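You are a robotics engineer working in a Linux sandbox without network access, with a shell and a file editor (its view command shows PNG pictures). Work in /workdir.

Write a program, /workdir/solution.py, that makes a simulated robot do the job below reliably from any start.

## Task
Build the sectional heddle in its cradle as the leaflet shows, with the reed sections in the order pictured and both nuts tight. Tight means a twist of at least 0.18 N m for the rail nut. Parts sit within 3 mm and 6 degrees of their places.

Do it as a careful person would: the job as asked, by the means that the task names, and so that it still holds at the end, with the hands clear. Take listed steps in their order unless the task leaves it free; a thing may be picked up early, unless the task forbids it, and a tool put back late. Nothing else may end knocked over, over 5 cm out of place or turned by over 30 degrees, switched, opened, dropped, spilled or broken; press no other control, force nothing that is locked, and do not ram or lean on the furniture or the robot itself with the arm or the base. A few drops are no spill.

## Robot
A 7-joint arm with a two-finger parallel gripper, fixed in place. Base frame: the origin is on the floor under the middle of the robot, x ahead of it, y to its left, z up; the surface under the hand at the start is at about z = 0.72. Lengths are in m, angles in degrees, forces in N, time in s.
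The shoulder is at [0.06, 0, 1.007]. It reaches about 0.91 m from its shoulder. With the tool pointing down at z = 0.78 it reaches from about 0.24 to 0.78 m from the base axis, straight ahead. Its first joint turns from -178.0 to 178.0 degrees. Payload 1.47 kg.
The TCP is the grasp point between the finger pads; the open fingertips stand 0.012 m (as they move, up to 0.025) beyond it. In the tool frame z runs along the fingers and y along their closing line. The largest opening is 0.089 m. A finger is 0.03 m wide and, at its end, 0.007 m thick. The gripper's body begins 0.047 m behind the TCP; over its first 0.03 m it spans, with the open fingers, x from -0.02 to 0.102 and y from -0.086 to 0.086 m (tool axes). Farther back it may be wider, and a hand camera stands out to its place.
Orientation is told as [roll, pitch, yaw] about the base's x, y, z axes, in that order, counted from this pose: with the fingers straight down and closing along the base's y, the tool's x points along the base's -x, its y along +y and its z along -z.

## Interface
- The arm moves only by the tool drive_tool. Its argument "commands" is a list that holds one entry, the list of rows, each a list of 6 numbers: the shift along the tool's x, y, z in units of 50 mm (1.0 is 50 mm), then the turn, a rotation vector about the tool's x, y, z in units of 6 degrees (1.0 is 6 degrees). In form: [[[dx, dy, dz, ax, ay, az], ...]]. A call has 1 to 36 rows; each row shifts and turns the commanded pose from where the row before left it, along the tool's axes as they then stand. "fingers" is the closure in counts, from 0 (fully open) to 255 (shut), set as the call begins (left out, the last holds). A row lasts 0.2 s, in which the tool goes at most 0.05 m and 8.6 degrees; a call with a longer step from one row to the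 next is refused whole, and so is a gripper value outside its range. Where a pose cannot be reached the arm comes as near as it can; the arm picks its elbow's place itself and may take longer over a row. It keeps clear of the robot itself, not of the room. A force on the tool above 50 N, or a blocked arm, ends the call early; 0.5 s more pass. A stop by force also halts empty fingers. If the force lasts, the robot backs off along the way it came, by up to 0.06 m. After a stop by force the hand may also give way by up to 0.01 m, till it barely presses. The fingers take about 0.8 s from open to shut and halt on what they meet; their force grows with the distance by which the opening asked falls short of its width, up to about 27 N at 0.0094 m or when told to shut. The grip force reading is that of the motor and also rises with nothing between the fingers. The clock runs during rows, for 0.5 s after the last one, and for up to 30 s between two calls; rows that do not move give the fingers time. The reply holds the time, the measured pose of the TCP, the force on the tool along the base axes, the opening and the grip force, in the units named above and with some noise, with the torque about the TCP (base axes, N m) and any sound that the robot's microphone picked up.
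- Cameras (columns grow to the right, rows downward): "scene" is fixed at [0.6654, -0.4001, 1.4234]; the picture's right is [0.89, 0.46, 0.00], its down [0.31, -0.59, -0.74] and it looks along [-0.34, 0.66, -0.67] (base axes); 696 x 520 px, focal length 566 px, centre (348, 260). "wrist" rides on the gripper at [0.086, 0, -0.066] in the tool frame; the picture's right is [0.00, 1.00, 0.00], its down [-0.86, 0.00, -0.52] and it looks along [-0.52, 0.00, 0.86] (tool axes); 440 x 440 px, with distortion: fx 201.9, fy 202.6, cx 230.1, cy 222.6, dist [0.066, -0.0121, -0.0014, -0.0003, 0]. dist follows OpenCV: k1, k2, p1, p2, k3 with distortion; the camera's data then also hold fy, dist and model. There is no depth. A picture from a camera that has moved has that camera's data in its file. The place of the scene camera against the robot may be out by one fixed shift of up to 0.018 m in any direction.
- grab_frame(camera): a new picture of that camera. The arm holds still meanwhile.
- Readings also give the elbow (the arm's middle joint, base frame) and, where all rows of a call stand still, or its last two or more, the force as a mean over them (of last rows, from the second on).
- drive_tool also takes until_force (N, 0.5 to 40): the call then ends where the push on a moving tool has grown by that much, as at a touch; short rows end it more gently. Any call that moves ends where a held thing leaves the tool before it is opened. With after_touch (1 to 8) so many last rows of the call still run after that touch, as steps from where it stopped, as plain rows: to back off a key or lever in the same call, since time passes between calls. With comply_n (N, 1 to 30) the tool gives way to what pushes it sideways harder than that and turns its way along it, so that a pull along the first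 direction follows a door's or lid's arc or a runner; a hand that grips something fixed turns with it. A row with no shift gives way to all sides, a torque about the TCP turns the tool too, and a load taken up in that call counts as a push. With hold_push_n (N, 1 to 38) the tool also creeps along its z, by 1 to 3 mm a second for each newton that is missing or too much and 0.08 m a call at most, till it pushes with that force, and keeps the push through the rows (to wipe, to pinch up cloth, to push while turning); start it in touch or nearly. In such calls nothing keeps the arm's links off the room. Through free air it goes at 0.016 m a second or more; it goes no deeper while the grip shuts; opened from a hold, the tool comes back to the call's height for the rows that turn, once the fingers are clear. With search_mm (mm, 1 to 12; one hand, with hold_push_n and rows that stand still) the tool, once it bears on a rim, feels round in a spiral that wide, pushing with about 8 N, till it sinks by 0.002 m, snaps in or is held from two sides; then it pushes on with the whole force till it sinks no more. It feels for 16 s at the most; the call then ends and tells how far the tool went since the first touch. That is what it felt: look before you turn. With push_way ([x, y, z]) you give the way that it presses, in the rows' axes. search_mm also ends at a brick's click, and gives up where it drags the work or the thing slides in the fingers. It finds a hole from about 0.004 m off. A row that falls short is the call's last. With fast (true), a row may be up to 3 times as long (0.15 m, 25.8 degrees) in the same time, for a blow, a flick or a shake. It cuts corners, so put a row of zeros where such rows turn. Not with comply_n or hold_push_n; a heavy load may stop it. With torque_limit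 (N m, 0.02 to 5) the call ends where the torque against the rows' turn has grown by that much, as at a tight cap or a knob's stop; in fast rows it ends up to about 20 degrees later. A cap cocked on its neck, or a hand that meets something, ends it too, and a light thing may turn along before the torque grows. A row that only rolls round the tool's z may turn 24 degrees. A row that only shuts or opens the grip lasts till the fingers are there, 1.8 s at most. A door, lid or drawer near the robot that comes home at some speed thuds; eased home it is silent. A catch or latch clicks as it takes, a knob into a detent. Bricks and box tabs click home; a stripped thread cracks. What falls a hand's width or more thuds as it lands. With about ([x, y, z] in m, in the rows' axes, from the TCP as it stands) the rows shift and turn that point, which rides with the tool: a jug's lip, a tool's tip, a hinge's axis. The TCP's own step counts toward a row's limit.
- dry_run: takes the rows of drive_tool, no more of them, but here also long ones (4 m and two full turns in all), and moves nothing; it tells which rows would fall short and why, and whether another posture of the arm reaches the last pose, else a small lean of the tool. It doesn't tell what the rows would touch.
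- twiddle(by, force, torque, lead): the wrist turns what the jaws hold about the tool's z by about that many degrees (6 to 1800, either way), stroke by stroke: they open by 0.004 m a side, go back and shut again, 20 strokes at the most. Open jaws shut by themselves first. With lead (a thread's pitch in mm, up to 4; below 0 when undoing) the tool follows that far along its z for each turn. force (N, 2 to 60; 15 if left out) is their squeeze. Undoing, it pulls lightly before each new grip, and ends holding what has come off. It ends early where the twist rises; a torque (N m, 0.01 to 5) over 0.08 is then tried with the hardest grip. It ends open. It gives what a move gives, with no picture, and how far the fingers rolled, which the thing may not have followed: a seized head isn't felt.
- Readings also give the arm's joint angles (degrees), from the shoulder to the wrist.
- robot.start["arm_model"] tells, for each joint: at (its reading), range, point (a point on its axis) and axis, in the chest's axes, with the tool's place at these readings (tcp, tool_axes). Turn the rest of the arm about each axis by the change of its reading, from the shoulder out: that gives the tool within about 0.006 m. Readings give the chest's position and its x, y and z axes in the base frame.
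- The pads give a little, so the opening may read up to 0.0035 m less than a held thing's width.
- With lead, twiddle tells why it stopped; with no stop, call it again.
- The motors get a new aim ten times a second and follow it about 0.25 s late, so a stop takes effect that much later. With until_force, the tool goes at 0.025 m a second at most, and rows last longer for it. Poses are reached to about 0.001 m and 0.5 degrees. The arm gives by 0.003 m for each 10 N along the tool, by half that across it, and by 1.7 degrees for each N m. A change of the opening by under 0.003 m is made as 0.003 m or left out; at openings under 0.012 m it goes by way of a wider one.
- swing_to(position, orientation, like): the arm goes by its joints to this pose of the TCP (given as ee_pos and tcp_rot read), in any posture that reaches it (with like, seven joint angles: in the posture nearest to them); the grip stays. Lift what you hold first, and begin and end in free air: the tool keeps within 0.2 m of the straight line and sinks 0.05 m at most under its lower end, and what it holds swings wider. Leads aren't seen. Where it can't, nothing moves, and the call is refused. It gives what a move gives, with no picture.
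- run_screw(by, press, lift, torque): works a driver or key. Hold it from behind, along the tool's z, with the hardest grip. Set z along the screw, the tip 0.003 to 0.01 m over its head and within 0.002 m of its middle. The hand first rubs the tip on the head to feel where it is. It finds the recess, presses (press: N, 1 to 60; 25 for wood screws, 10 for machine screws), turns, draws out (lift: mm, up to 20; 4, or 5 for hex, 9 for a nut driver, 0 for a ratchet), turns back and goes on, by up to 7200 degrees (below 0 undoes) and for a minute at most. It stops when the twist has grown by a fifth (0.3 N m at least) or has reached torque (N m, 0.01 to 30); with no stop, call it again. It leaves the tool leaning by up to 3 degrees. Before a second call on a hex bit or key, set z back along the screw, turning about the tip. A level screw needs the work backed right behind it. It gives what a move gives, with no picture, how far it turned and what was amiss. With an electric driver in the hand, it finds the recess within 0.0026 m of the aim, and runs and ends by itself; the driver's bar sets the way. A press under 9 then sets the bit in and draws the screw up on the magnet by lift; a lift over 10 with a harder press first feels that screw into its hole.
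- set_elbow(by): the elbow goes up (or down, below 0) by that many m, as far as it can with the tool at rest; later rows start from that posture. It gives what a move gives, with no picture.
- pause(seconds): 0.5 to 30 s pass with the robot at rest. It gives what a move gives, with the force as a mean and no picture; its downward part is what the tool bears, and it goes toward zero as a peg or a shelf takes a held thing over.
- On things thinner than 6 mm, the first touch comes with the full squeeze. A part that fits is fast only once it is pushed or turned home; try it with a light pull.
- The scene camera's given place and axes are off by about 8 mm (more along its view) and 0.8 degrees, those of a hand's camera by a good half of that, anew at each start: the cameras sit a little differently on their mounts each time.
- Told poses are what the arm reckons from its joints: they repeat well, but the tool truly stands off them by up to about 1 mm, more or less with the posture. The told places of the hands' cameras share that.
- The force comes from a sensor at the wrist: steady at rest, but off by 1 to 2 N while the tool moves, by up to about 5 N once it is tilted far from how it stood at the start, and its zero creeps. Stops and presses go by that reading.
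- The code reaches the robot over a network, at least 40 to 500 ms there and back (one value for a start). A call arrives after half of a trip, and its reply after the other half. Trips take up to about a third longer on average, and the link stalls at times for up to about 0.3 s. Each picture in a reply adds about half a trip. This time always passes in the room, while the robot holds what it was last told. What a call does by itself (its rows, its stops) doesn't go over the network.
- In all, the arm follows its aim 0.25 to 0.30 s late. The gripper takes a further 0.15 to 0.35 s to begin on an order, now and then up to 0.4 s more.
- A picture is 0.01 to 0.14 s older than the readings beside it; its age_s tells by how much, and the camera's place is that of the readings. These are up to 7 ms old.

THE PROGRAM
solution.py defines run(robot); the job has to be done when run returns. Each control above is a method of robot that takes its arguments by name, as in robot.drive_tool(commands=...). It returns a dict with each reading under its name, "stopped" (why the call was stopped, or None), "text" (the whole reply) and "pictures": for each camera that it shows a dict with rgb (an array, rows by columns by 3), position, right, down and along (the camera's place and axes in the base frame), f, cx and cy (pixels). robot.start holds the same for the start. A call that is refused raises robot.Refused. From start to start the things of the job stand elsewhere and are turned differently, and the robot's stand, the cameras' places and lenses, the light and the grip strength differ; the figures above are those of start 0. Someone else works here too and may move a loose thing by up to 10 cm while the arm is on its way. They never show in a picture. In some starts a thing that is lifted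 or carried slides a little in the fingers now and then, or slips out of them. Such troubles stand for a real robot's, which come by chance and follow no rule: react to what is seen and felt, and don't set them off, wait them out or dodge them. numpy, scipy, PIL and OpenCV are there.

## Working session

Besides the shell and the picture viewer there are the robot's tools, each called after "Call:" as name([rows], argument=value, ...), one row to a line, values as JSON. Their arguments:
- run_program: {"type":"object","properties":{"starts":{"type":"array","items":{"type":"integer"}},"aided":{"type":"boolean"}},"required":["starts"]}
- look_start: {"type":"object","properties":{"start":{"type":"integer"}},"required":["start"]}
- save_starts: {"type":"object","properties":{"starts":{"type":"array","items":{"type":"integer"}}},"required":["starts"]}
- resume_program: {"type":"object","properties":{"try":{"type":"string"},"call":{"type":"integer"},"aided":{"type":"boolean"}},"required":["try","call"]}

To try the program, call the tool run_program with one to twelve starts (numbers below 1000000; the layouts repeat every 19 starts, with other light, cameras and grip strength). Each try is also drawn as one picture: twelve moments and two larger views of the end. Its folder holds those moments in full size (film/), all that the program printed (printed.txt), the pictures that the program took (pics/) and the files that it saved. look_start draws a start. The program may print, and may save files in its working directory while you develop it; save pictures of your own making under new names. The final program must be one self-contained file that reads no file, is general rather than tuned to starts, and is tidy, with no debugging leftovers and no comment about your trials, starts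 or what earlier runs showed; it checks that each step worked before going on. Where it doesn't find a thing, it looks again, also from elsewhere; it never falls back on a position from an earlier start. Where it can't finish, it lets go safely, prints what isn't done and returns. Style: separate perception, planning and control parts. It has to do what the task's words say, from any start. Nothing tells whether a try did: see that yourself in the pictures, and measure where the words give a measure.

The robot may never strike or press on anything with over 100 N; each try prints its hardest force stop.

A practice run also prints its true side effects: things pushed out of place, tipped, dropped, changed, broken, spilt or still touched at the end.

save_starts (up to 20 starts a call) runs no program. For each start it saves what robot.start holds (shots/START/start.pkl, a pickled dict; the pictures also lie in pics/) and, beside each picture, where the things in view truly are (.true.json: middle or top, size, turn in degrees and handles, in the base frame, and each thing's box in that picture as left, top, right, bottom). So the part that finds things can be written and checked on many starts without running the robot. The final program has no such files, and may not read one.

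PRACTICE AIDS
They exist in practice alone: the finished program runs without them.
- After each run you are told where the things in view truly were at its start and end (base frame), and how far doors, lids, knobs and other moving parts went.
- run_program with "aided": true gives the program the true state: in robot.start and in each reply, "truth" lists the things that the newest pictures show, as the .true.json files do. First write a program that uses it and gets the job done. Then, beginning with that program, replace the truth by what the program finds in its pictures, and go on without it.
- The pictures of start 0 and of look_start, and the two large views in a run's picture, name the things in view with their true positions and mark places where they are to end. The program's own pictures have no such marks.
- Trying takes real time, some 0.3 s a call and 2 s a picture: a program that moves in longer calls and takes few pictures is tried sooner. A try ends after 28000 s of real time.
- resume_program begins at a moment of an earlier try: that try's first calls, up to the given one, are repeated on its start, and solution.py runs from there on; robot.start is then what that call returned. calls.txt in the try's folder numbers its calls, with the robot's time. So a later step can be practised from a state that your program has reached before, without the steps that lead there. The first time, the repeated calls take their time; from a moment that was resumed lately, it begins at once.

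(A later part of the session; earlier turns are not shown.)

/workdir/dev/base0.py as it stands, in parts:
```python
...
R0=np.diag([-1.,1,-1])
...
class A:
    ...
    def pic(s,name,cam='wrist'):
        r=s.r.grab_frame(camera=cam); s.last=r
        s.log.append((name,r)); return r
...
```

Call:
run_program(starts=[0], aided=true)

```text
start 0: the program crashed; ended at 2 s after 2 calls; force stops 0; side effects: none; picture: runs/003_start0/film.png
truly, at the start (base frame, m): studded rail middle [0.453, 0.405, 0.789], turned -41.0 degrees; blue reed section middle [0.24, 0.502, 0.775], turned -45.0 degrees; white reed section middle [0.668, 0.181, 0.775], turned -45.0 degrees; yellow reed section middle [0.134, 0.396, 0.775], turned -45.0 degrees; yellow reed section middle [0.562, 0.074, 0.775], turned -45.0 degrees; white reed section middle [0.293, 0.555, 0.775], turned -45.0 degrees; blue reed section middle [0.509, 0.021, 0.775], turned -45.0 degrees; end post middle [0.177, 0.587, 0.759], turned -45.0 degrees; end post middle [0.7, 0.064, 0.759], turned -45.0 degrees; grooved rail middle [0.32, 0.211, 0.731], turned 146.0 degrees; rail nut middle [0.105, 0.529, 0.726], turned -154.0 degrees; rail nut middle [0.681, 0.023, 0.726], turned -113.0 degrees; red reed section middle [0.187, 0.449, 0.775], turned -45.0 degrees; heddle cradle middle [0.417, 0.304, 0.73], turned -45.0 degrees
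truly, at the end (base frame, m): studded rail middle [0.453, 0.405, 0.789], turned -41.0 degrees; blue reed section middle [0.24, 0.502, 0.775], turned -45.0 degrees; white reed section middle [0.668, 0.181, 0.775], turned -45.0 degrees; yellow reed section middle [0.134, 0.396, 0.775], turned -45.0 degrees; yellow reed section middle [0.562, 0.074, 0.775], turned -45.0 degrees; white reed section middle [0.293, 0.555, 0.775], turned -45.0 degrees; blue reed section middle [0.509, 0.021, 0.775], turned -45.0 degrees; end post middle [0.177, 0.587, 0.759], turned -45.0 degrees; end post middle [0.7, 0.064, 0.759], turned -45.0 degrees; grooved rail middle [0.32, 0.211, 0.731], turned 146.0 degrees; rail nut middle [0.105, 0.529, 0.726], turned -154.0 degrees; rail nut middle [0.681, 0.023, 0.726], turned -113.0 degrees; red reed section middle [0.187, 0.449, 0.775], turned -45.0 degrees; heddle cradle middle [0.417, 0.304, 0.73], turned -45.0 degrees; sectional heddle leaflet middle [0.577, 0.483, 0.853], turned -44.0 degrees
dict_keys(['stopped', 'text', 'time', 'ee_pos', 'tcp_rot', 'wrist_force', 'ft_torque', 'finger_gap', 'grip_force', 'joint angles', 'elbow', 'chest position', 'chest axes', 'truth', 'pictures', 'arm_model']) ['Refused', 'start']
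go err [ 0.52 -0.02  0.5 ] [ 0.07  0.07 -0.2 ] None F [-0.2, 0.4, -0.5] gap 0.0888 J [67.9, 3.3, -3.9, 104.3, 0.3, 72.5, -70.9] t 1.9 [] 1.0
time: 1.9
ee_pos: [0.2761, 0.4454, 1.0205]
tcp_rot: [0.0, 0.1, -45.2]
wrist_force: [-0.2, 0.4, -0.5]
ft_torque: [-0.06, -0.03, -0.01]
finger_gap: 0.0888
grip_force: 0.1
joint angles: [67.9, 3.3, -3.9, 104.3, 0.3, 72.5, -70.9]
elbow: [0.0891, 0.0629, 1.297]
joints allow a turn about the tool's z of: [240.0, -100.0]
chest position: [0.0, 0.0001, 1.007]
chest axes: [[1.0, 0.0, 0.0], [0.0, 1.0, 0.0], [0.0, 0.0, 1.0]]
taken dict_keys(['stopped', 'text', 'taken', 'truth', 'pictures'])
Traceback (most recent call last):
  File "solution.py", line 43, in run
    a.go(P(-.1,-.02,1.02),O(0,25)); a.pic('b')
    ~~~~^^^^^^^^^^^^^^^^^^^^^^^^^^
  File "solution.py", line 21, in go
    p0,Ra=s.pose()
          ~~~~~~^^
  File "solution.py", line 11, in pose
    return np.array(s.last['ee_pos']), Rot.from_euler('xyz',s.last['tcp_rot'],degrees=True).as_matrix()@R0
                    ~~~~~~^^^^^^^^^^
KeyError: 'ee_pos'
```

```bash
cd /workdir; sed -i 's/r=s.r.grab_frame(camera=cam); s.last=r/r=s.r.grab_frame(camera=cam); r["last"]={k:v for k,v in s.last.items() if k!="pictures"}/' solution.py dev/base0.py; ls runs/003_start0 runs/003_start0/pics; cat runs/003_start0/calls.txt
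```

```text
runs/003_start0:
calls.txt
film
film.png
pics
printed.txt
solution.py

runs/003_start0/pics:
000_scene.json
000_scene.png
000_wrist.json
000_wrist.png
002_wrist.json
002_wrist.png
1 1.9 s drive_tool
2 2.1 s grab_frame
```

Call:
run_program(starts=[0], aided=true)

```text
start 0: the program ran to its end; ended at 50 s after 41 calls; force stops 0; side effects: none; picture: runs/004_start0/film.png
truly, at the start (base frame, m): studded rail middle [0.453, 0.405, 0.789], turned -41.0 degrees; blue reed section middle [0.24, 0.502, 0.775], turned -45.0 degrees; white reed section middle [0.668, 0.181, 0.775], turned -45.0 degrees; yellow reed section middle [0.134, 0.396, 0.775], turned -45.0 degrees; yellow reed section middle [0.562, 0.074, 0.775], turned -45.0 degrees; white reed section middle [0.293, 0.555, 0.775], turned -45.0 degrees; blue reed section middle [0.509, 0.021, 0.775], turned -45.0 degrees; end post middle [0.177, 0.587, 0.759], turned -45.0 degrees; end post middle [0.7, 0.064, 0.759], turned -45.0 degrees; grooved rail middle [0.32, 0.211, 0.731], turned 146.0 degrees; rail nut middle [0.105, 0.529, 0.726], turned -154.0 degrees; rail nut middle [0.681, 0.023, 0.726], turned -113.0 degrees; red reed section middle [0.187, 0.449, 0.775], turned -45.0 degrees; heddle cradle middle [0.417, 0.304, 0.73], turned -45.0 degrees
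truly, at the end (base frame, m): studded rail middle [0.453, 0.405, 0.789], turned -41.0 degrees; blue reed section middle [0.24, 0.502, 0.775], turned -45.0 degrees; white reed section middle [0.668, 0.181, 0.775], turned -45.0 degrees; yellow reed section middle [0.134, 0.396, 0.775], turned -45.0 degrees; yellow reed section middle [0.562, 0.074, 0.775], turned -45.0 degrees; white reed section middle [0.293, 0.555, 0.775], turned -45.0 degrees; blue reed section middle [0.509, 0.021, 0.775], turned -45.0 degrees; end post middle [0.177, 0.587, 0.759], turned -45.0 degrees; end post middle [0.7, 0.064, 0.759], turned -45.0 degrees; grooved rail middle [0.32, 0.211, 0.731], turned 146.0 degrees; rail nut middle [0.105, 0.529, 0.726], turned -154.0 degrees; rail nut middle [0.681, 0.023, 0.726], turned -113.0 degrees; heddle cradle middle [0.417, 0.304, 0.73], turned -45.0 degrees; sectional heddle leaflet middle [0.577, 0.483, 0.853], turned -44.0 degrees; red reed section middle [0.615, 0.128, 0.775], turned -45.0 degrees; red reed section middle [0.187, 0.449, 0.775], turned -45.0 degrees
, -4.7, 126.5, 2.7, 35.5, -79.7] t 10.1 [] 0.8
go err [-0.35  0.25  0.1 ] [0.  0.  0.1] None F [-0.1, -0.1, -0.1] gap 0.0188 J [39.2, 20.6, -13.0, 122.9, 7.5, 37.3, -114.0] t 12.7 [] 1.1
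go err [-0.54  0.19  0.3 ] [-0.28  0.   -0.  ] None F [-0.5, 0.4, -0.5] gap 0.0 J [51.9, 24.2, -6.8, 114.5, 3.8, 41.7, -92.2] t 14.8 [] 1.0
go err [-0.54 -0.31 -0.6 ] [ 0.42 -0.   -0.  ] None F [-0.1, 0.5, -0.4] gap 0.0368 J [51.0, 14.5, -6.3, 110.3, 2.3, 55.0, -91.4] t 16.6 [] 0.8
go err [0.42 0.44 0.1 ] [ 0.   0.  -0.1] None F [-0.2, 0.7, -0.8] gap 0.0368 J [42.0, 22.7, -12.7, 100.7, 5.8, 57.2, -107.9] t 18.5 [] 0.8
go err [-0.36  0.21  1.4 ] [-0.07 -0.07  0.1 ] None F [-0.3, 0.3, -0.2] gap 0.0884 J [25.9, 12.3, -18.4, 115.4, 4.7, 52.9, -130.1] t 20.8 [] 1.0
go err [ 0.84 -0.69 -0.1 ] [-0.21 -0.07 -0.  ] None F [-0.5, 0.0, -0.1] gap 0.0716 J [28.4, 15.6, -21.1, 117.1, 7.1, 48.4, -131.7] t 22.8 [] 0.8
go err [ 0.06 -0.88 -0.4 ] [0.21 0.35 0.  ] None F [-0.6, 0.3, 0.0] gap 0.0884 J [17.3, 40.8, -17.1, 76.5, 12.5, 64.8, -136.2] t 24.7 [] 0.8
go err [-0.82  0.05 -0.7 ] [-0.21 -0.35  0.  ] None F [-0.4, 0.3, -0.1] gap 0.0884 J [24.6, -1.5, -23.0, 130.5, -1.0, 50.5, -132.7] t 27.2 [] 1.1
go err [ 0.28  0.25 -0.2 ] [ 0.32 -0.02  0.  ] None F [-0.4, 0.3, -0.2] gap 0.0884 J [98.5, -56.1, -80.7, 125.2, -56.7, 77.5, -152.2] t 31.2 [] 2.0
go err [ 0.88  0.15 -0.4 ] [-0.44  0.09 -0.2 ] None F [-0.3, 0.3, -0.2] gap 0.0884 J [100.1, -56.3, -85.1, 126.8, -59.8, 74.4, -150.7] t 32.6 [] 0.6
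go err [-0.61 -0.69  0.8 ] [-0.08  0.29 -0.3 ] None F [-0.1, -0.3, -0.5] gap 0.0884 J [133.6, -45.8, -85.5, 111.2, -46.6, 78.7, -132.6] t 34.9 [] 1.1
go err [-1.42  1.6   0.6 ] [ 0.41 -0.2   0.5 ] None F [-0.5, 0.1, -0.4] gap 0.0884 J [138.9, -41.0, -93.0, 117.4, -74.7, 51.0, -114.2] t 36.7 [] 0.9
go err [ 0.99 -0.61 -0.1 ] [-0.25 -0.07 -0.05] None F [-0.1, 0.5, -0.3] gap 0.0884 J [149.3, -36.4, -92.8, 118.4, -72.8, 54.6, -103.6] t 38.5 [] 0.8
go err [-0.6  0.3  0.9] [0.48 0.13 0.2 ] None F [-0.2, 0.4, 0.0] gap 0.0884 J [139.7, -43.2, -77.5, 110.2, -42.0, 83.1, -122.8] t 40.4 [] 0.9
go err [ 1.  -0.6 -0.7] [-0.31  0.19 -0.4 ] None F [-0.3, 0.4, 0.0] gap 0.0884 J [133.6, -23.0, -82.8, 111.6, -23.9, 73.2, -55.8] t 43.4 [] 1.4
go err [-0.7  0.3  0. ] [-0.14 -0.28  0.2 ] None F [-0.6, 0.1, -0.1] gap 0.0884 J [120.5, -7.2, -76.8, 113.1, -7.8, 68.6, 1.4] t 46.0 [] 1.4
go err [ 0.3 -0.3 -0.2] [-0.07 -0.21  0.  ] None F [-0.3, 0.3, -0.2] gap 0.0884 J [106.5, -3.2, -64.8, 113.0, -3.3, 68.3, 87.9] t 49.5 [] 1.6
```

```bash
cd /workdir; ls . runs/004_start0; head -24 runs/004_start0/printed.txt | tail -8; cat > dev/mont.py <<'EOF'
import cv2,numpy as np
def mont(ims,fn,cols=2,scale=1.6,labels=None):
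    out=[]
    for i,im in enumerate(ims):
        im=cv2.resize(np.ascontiguousarray(im[:,:,::-1]),None,fx=scale,fy=scale,interpolation=cv2.INTER_CUBIC) if scale!=1 else im[:,:,::-1].copy()
        if labels is not None: cv2.putText(im,str(labels[i]),(5,20),0,.6,(0,255,0),2)
        out.append(im)
    h=max(o.shape[0] for o in out);w=max(o.shape[1] for o in out)
    out=[np.pad(o,((0,h-o.shape[0]),(0,w-o.shape[1]),(0,0))) for o in out]
    while len(out)%cols: out.append(out[0]*0)
    cv2.imwrite(fn,np.vstack([np.hstack(out[i:i+cols]) for i in range(0,len(out),cols)]))
EOF
python3 -c "
import pickle,sys,glob
sys.path.insert(0,'dev')
from mont import *
f=glob.glob('runs/004_start0/**/log.pkl',recursive=True)+glob.glob('log.pkl');print(f)
L=pickle.load(open(f[0],'rb'))
ims=[list(r['pictures'].values())[0]['rgb'] for n,r in L]
lab=['%d %s'%(i,n) for i,(n,r) in enumerate(L)]
print(lab)
for k in range(0,len(ims),4): mont(ims[k:k+4],f'v/m{k//4}.png',labels=lab[k:k+4])
"
```

```text
.:
dev
pics
runs
shots
solution.py
start0
v

runs/004_start0:
calls.txt
film
film.png
log.pkl
pics
printed.txt
solution.py
go err [ 1.15 -0.27  0.6 ] [-0.14 -0.14  0.  ] None F [-0.1, 0.2, -0.2] gap 0.0888 J [64.1, 0.4, 0.6, 109.1, -24.0, 80.4, -64.1] t 6.4 [] 1.1
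go err [-1.15 -0.95 -0.2 ] [-0.21  0.07  0.1 ] None F [-0.1, 0.2, 0.1] gap 0.0888 J [57.3, 5.3, -2.3, 122.1, 0.1, 52.8, -80.2] t 8.4 [] 0.8
go err [-0.01  0.41 -0.4 ] [0.14 0.14 0.1 ] None F [-0.2, -0.2, 0.0] gap 0.054 J [62.0, 18.0, -4.7, 126.5, 2.7, 35.5, -79.7] t 10.1 [] 0.8
go err [-0.35  0.25  0.1 ] [0.  0.  0.1] None F [-0.1, -0.1, -0.1] gap 0.0188 J [39.2, 20.6, -13.0, 122.9, 7.5, 37.3, -114.0] t 12.7 [] 1.1
go err [-0.54  0.19  0.3 ] [-0.28  0.   -0.  ] None F [-0.5, 0.4, -0.5] gap 0.0 J [51.9, 24.2, -6.8, 114.5, 3.8, 41.7, -92.2] t 14.8 [] 1.0
go err [-0.54 -0.31 -0.6 ] [ 0.42 -0.   -0.  ] None F [-0.1, 0.5, -0.4] gap 0.0368 J [51.0, 14.5, -6.3, 110.3, 2.3, 55.0, -91.4] t 16.6 [] 0.8
go err [0.42 0.44 0.1 ] [ 0.   0.  -0.1] None F [-0.2, 0.7, -0.8] gap 0.0368 J [42.0, 22.7, -12.7, 100.7, 5.8, 57.2, -107.9] t 18.5 [] 0.8
go err [-0.36  0.21  1.4 ] [-0.07 -0.07  0.1 ] None F [-0.3, 0.3, -0.2] gap 0.0884 J [25.9, 12.3, -18.4, 115.4, 4.7, 52.9, -130.1] t 20.8 [] 1.0
['runs/004_start0/log.pkl']
['0 a', '1 b', '2 c', '3 d', '4 cradle_end', '5 cradle_end2', '6 pockets', '7 x', '8 stud', '9 x', '10 reedtop', '11 post', '12 reed', '13 reed', '14 leaf', '15 leaf', '16 back', '17 back', '18 scene']
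```

View /workdir/v/m0.png

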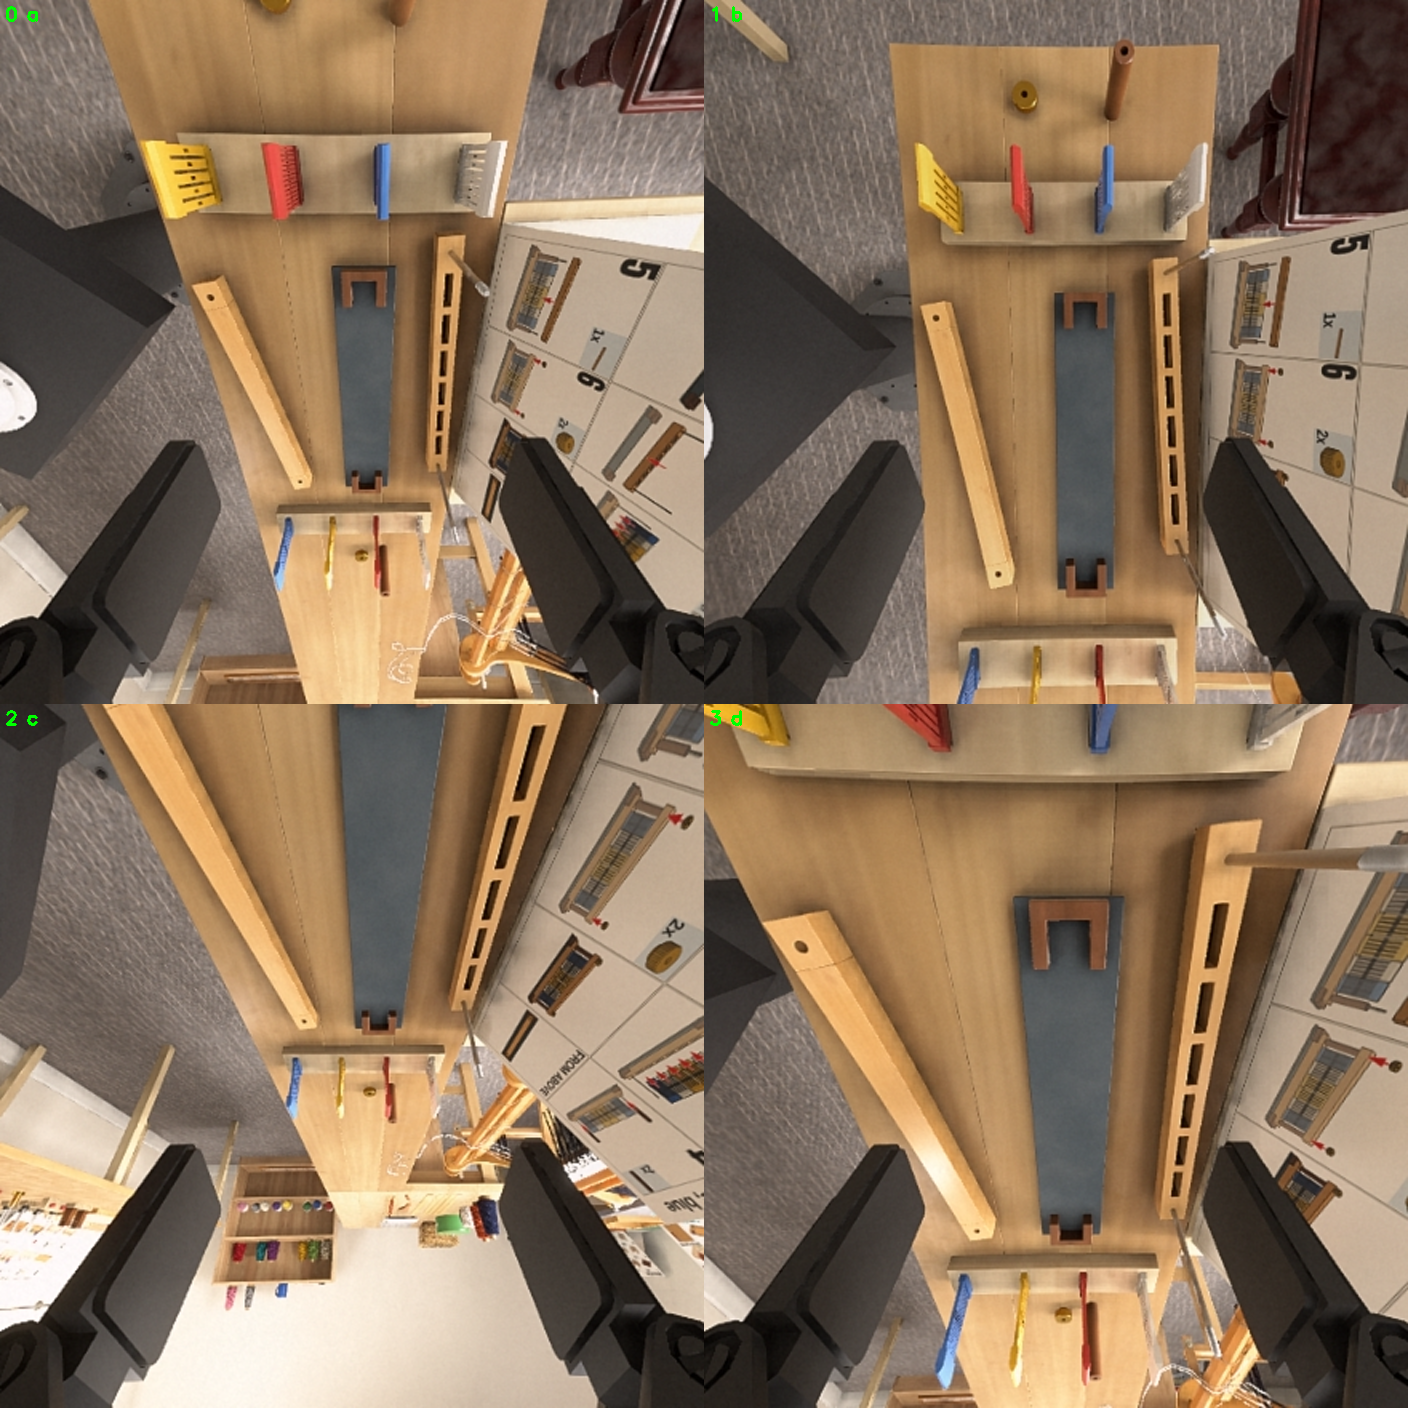

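View /workdir/v/m1.png

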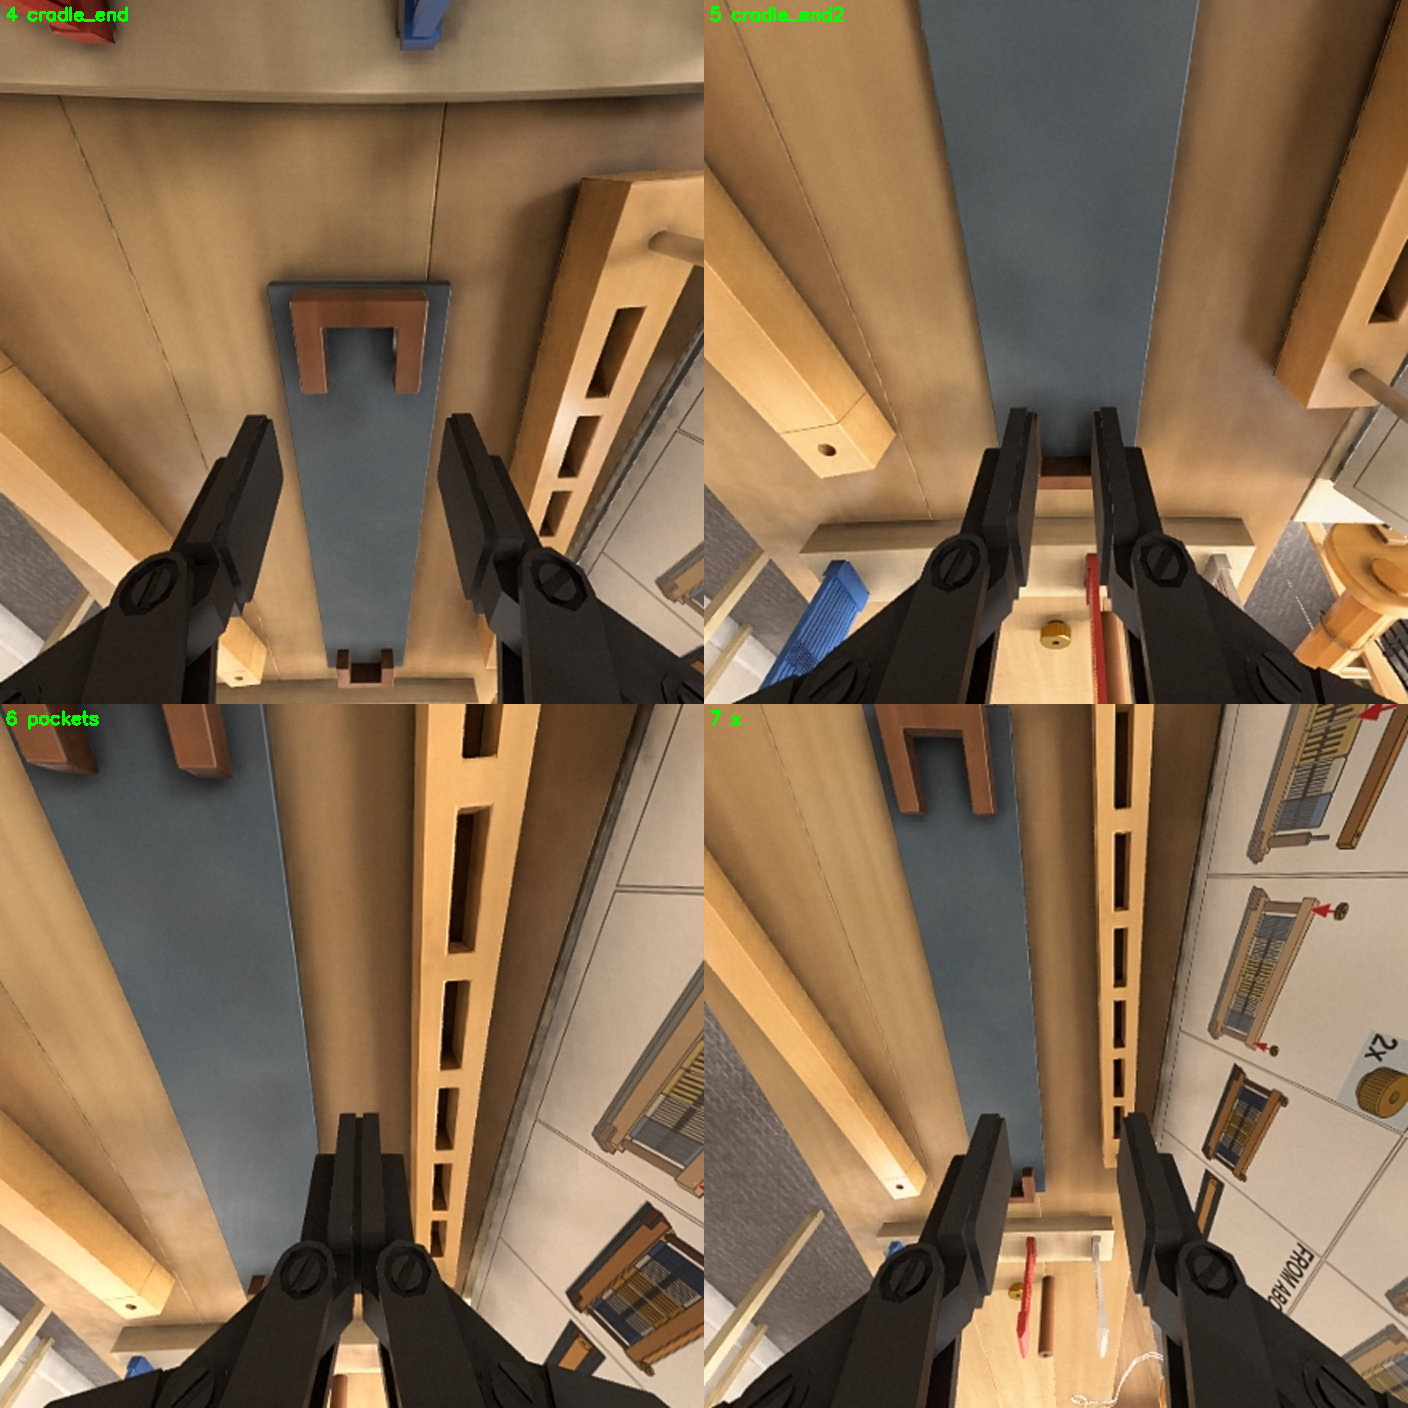

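View /workdir/v/m2.png

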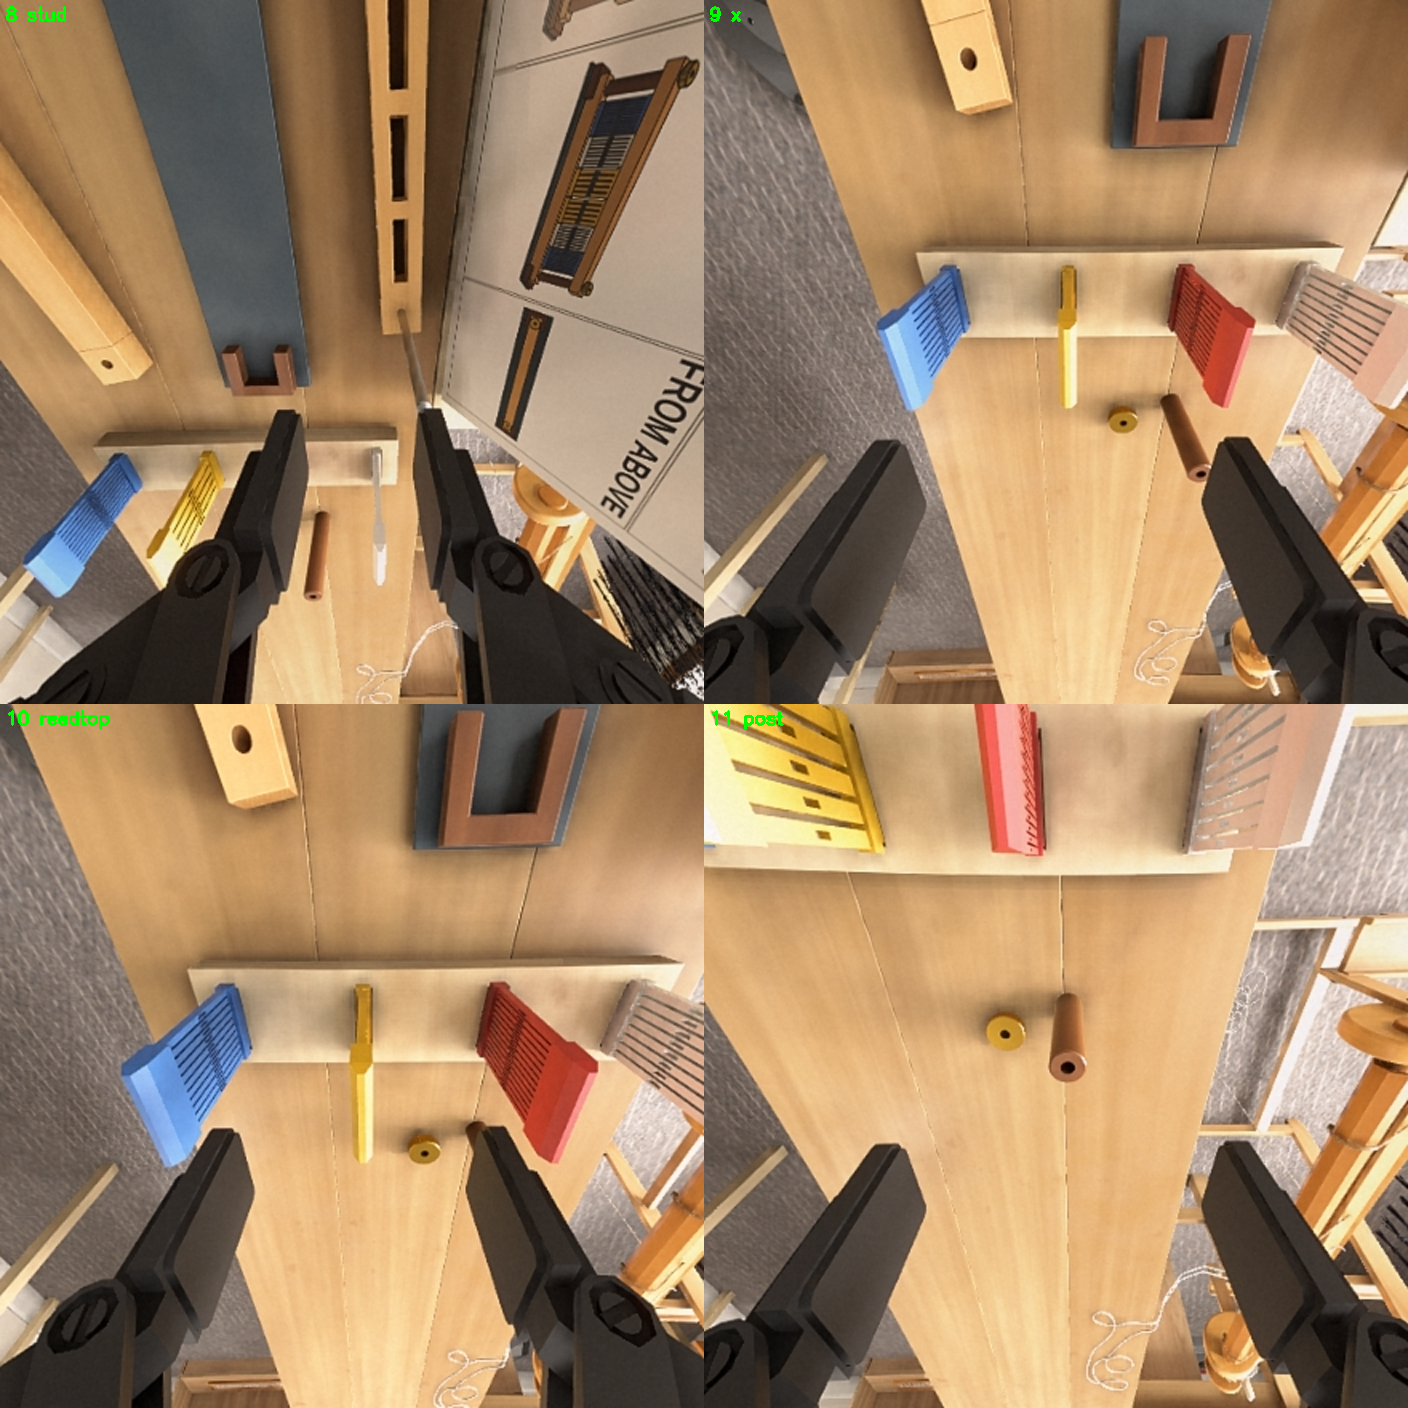

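View /workdir/v/m3.png

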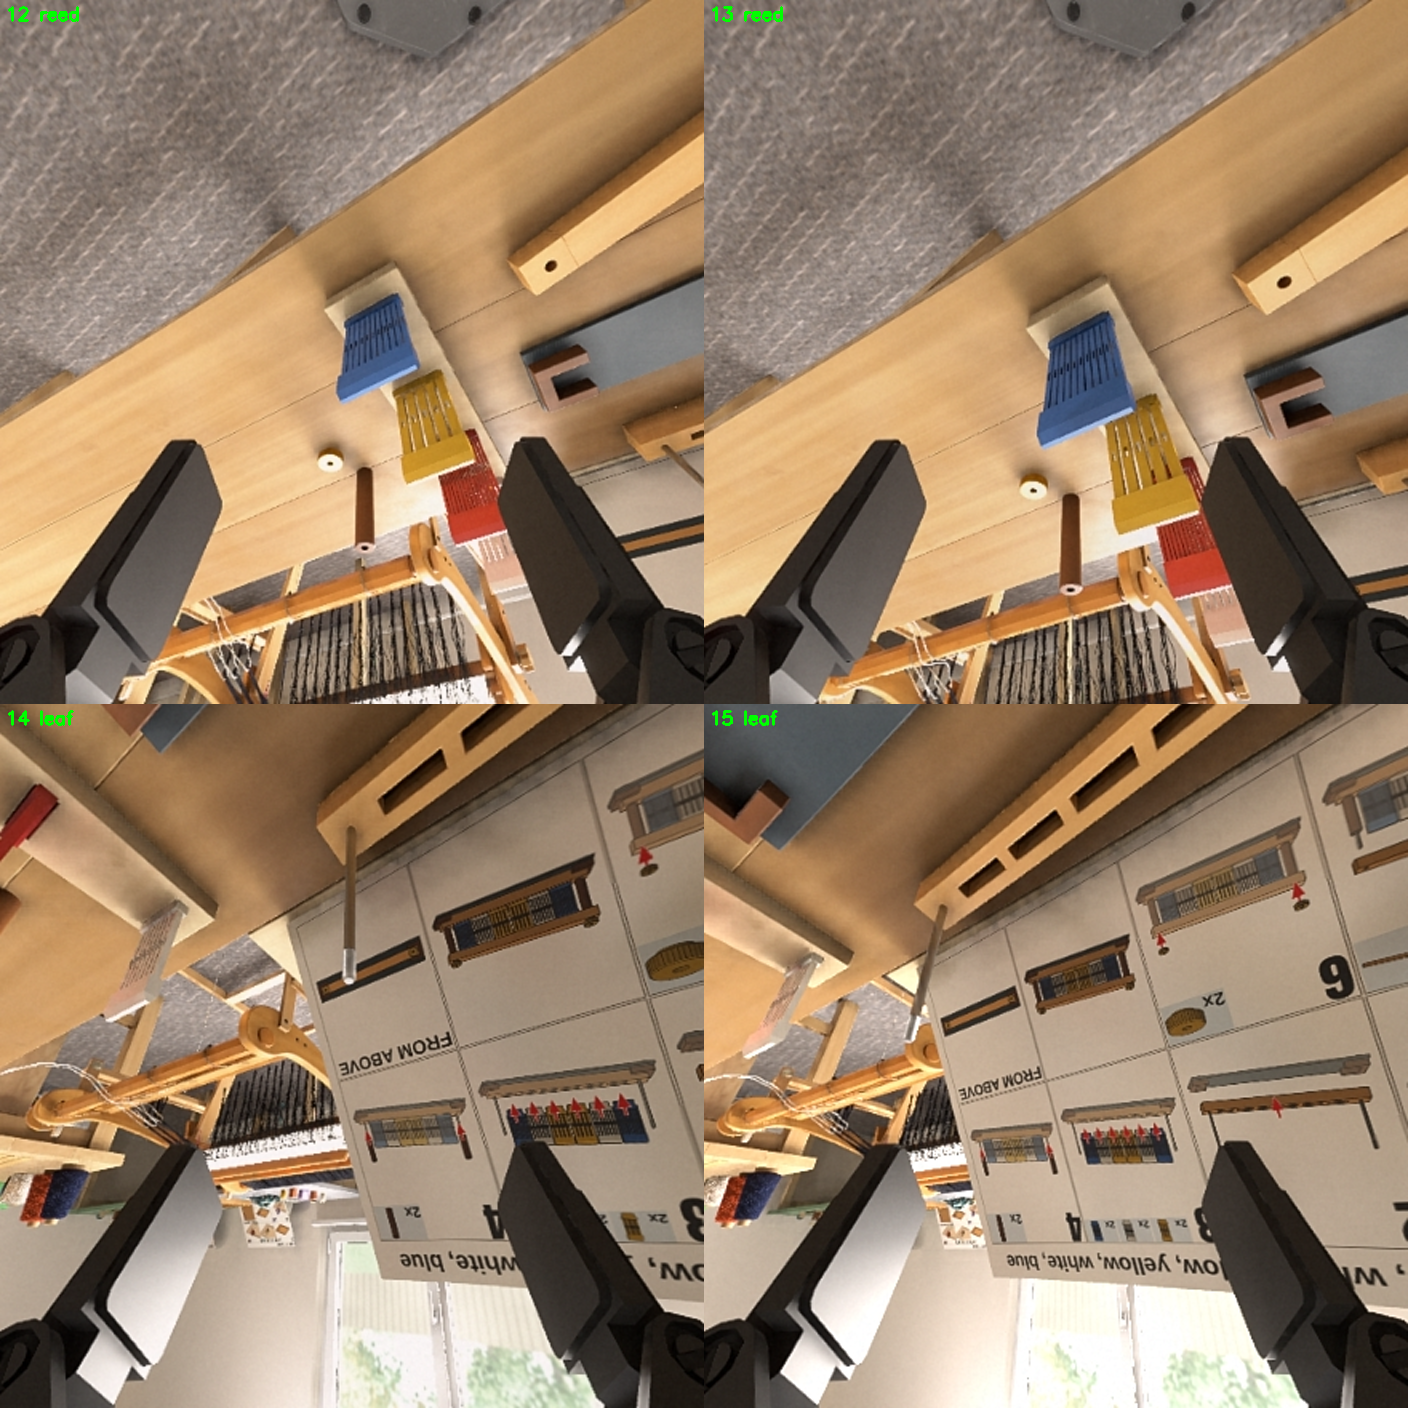

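```bash
cd /workdir; python3 -c "
import pickle,sys,glob
sys.path.insert(0,'dev')
from mont import *
from base0 import *
np.set_printoptions(precision=4,suppress=True,linewidth=200)
def mount(r,p):
    R=Rot.from_euler('xyz',r['tcp_rot'],degrees=True).as_matrix()@R0
    C=np.array([p['right'],p['down'],p['along']]).T
    return R.T@(p['position']-r['ee_pos']),(R.T@C).T.ravel()
L=pickle.load(open('runs/004_start0/log.pkl','rb'))
M=[]
for n,r in L[:-1]:
    m=np.concatenate(mount(r['last'],r['pictures']['wrist']));M.append(m)
print(np.mean(M,0),np.std(M,0))
ims=[]
for i in range(19):
    d=pickle.load(open(f'shots/{i}/start.pkl','rb'));p=d['pictures']['wrist']
    print(i,*mount(d,p),p['fy'],p['cx'],p['cy'],p['dist'])
    ims.append(p['rgb'])
mont(ims[:12],'v/a.png',4,.85,list(range(12)))
c=[L[4][1]['pictures']['wrist']['rgb'][160:270,165:295],L[6][1]['pictures']['wrist']['rgb'][50:160,230:360],L[10][1]['pictures']['wrist']['rgb'][170:290,60:190],L[10][1]['pictures']['wrist']['rgb'][170:290,200:330],L[14][1]['pictures']['wrist']['rgb'][60:190,160:290],L[11][1]['pictures']['wrist']['rgb'][150:260,150:280]]
mont(c,'v/b.png',3,4)
"
```

```text
[ 0.0859  0.0003 -0.0662 -0.0008  1.     -0.0007 -0.8551 -0.0011 -0.5185 -0.5185  0.0002  0.8551] [0.0005 0.0005 0.0003 0.0012 0.     0.0013 0.0006 0.0011 0.0011 0.0011 0.0014 0.0006]
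0 [ 0.0857 -0.0002 -0.0662] [-0.0005  1.      0.0005 -0.8552 -0.0002 -0.5183 -0.5183 -0.0007  0.8552] 202.6 230.1 222.6 [ 0.066  -0.0121 -0.0014 -0.0003  0.    ]
1 [ 0.0868  0.0009 -0.0662] [-0.0001  1.     -0.0013 -0.8552 -0.0008 -0.5183 -0.5183  0.001   0.8552] 202.6 230.1 222.6 [ 0.066  -0.0121 -0.0014 -0.0003  0.    ]
2 [ 0.0855 -0.0007 -0.0662] [ 0.0002  1.      0.001  -0.8557  0.0007 -0.5174 -0.5174 -0.0008  0.8557] 202.6 230.1 222.6 [ 0.066  -0.0121 -0.0014 -0.0003  0.    ]
3 [ 0.0866 -0.001  -0.0659] [ 0.0008  1.     -0.0001 -0.8557  0.0006 -0.5175 -0.5175  0.0005  0.8557] 202.6 230.1 222.6 [ 0.066  -0.0121 -0.0014 -0.0003  0.    ]
4 [ 0.0868 -0.0003 -0.0663] [ 0.0006  1.     -0.0004 -0.8561  0.0003 -0.5168 -0.5168  0.0006  0.8561] 202.6 230.1 222.6 [ 0.066  -0.0121 -0.0014 -0.0003  0.    ]
5 [ 0.0863  0.0007 -0.0661] [ 0.002   1.     -0.0001 -0.8557  0.0017 -0.5175 -0.5175  0.0012  0.8557] 202.6 230.1 222.6 [ 0.066  -0.0121 -0.0014 -0.0003  0.    ]
6 [ 0.0858  0.0002 -0.0663] [ 0.0004  1.     -0.0007 -0.8562  0.     -0.5166 -0.5166  0.0008  0.8562] 202.6 230.1 222.6 [ 0.066  -0.0121 -0.0014 -0.0003  0.    ]
7 [ 0.0861  0.0004 -0.0661] [ 0.0006  1.      0.0006 -0.8553  0.0008 -0.5182 -0.5182 -0.0002  0.8553] 202.6 230.1 222.6 [ 0.066  -0.0121 -0.0014 -0.0003  0.    ]
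8 [ 0.0854 -0.0006 -0.0666] [ 0.0005  1.      0.0004 -0.8564  0.0007 -0.5164 -0.5164 -0.0001  0.8564] 202.6 230.1 222.6 [ 0.066  -0.0121 -0.0014 -0.0003  0.    ]
9 [ 0.086  -0.0009 -0.0664] [ 0.0008  1.      0.0013 -0.8562  0.0014 -0.5166 -0.5166 -0.0007  0.8562] 202.6 230.1 222.6 [ 0.066  -0.0121 -0.0014 -0.0003  0.    ]
10 [ 0.0868  0.0003 -0.0662] [ 0.0013  1.      0.0012 -0.8556  0.0017 -0.5176 -0.5176 -0.0003  0.8556] 202.6 230.1 222.6 [ 0.066  -0.0121 -0.0014 -0.0003  0.    ]
11 [ 0.086  -0.0006 -0.0651] [-0.0025  1.     -0.0001 -0.8554 -0.0023 -0.5179 -0.5179 -0.0011  0.8554] 202.6 230.1 222.6 [ 0.066  -0.0121 -0.0014 -0.0003  0.    ]
12 [ 0.086   0.001  -0.0661] [-0.0011  1.      0.0006 -0.8558 -0.0006 -0.5173 -0.5173 -0.0011  0.8558] 202.6 230.1 222.6 [ 0.066  -0.0121 -0.0014 -0.0003  0.    ]
13 [ 0.0871  0.0002 -0.0662] [-0.0013  1.     -0.0012 -0.8555 -0.0018 -0.5179 -0.5179  0.0003  0.8555] 202.6 230.1 222.6 [ 0.066  -0.0121 -0.0014 -0.0003  0.    ]
14 [ 0.0866 -0.0008 -0.0662] [-0.0003  1.     -0.0006 -0.8567 -0.0006 -0.5158 -0.5158  0.0003  0.8567] 202.6 230.1 222.6 [ 0.066  -0.0121 -0.0014 -0.0003  0.    ]
15 [ 0.0858 -0.0004 -0.0659] [-0.0004  1.     -0.0002 -0.8562 -0.0004 -0.5166 -0.5166  0.      0.8562] 202.6 230.1 222.6 [ 0.066  -0.0121 -0.0014 -0.0003  0.    ]
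16 [ 0.0855 -0.0001 -0.0663] [ 0.0001  1.      0.0006 -0.8564  0.0004 -0.5163 -0.5163 -0.0004  0.8564] 202.6 230.1 222.6 [ 0.066  -0.0121 -0.0014 -0.0003  0.    ]
17 [ 0.0874  0.0002 -0.066 ] [ 0.0004  1.      0.0001 -0.8556  0.0005 -0.5175 -0.5175  0.0001  0.8556] 202.6 230.1 222.6 [ 0.066  -0.0121 -0.0014 -0.0003  0.    ]
18 [ 0.0861 -0.0005 -0.0662] [-0.0009  1.      0.0007 -0.856  -0.0004 -0.517  -0.517  -0.001   0.856 ] 202.6 230.1 222.6 [ 0.066  -0.0121 -0.0014 -0.0003  0.    ]
```

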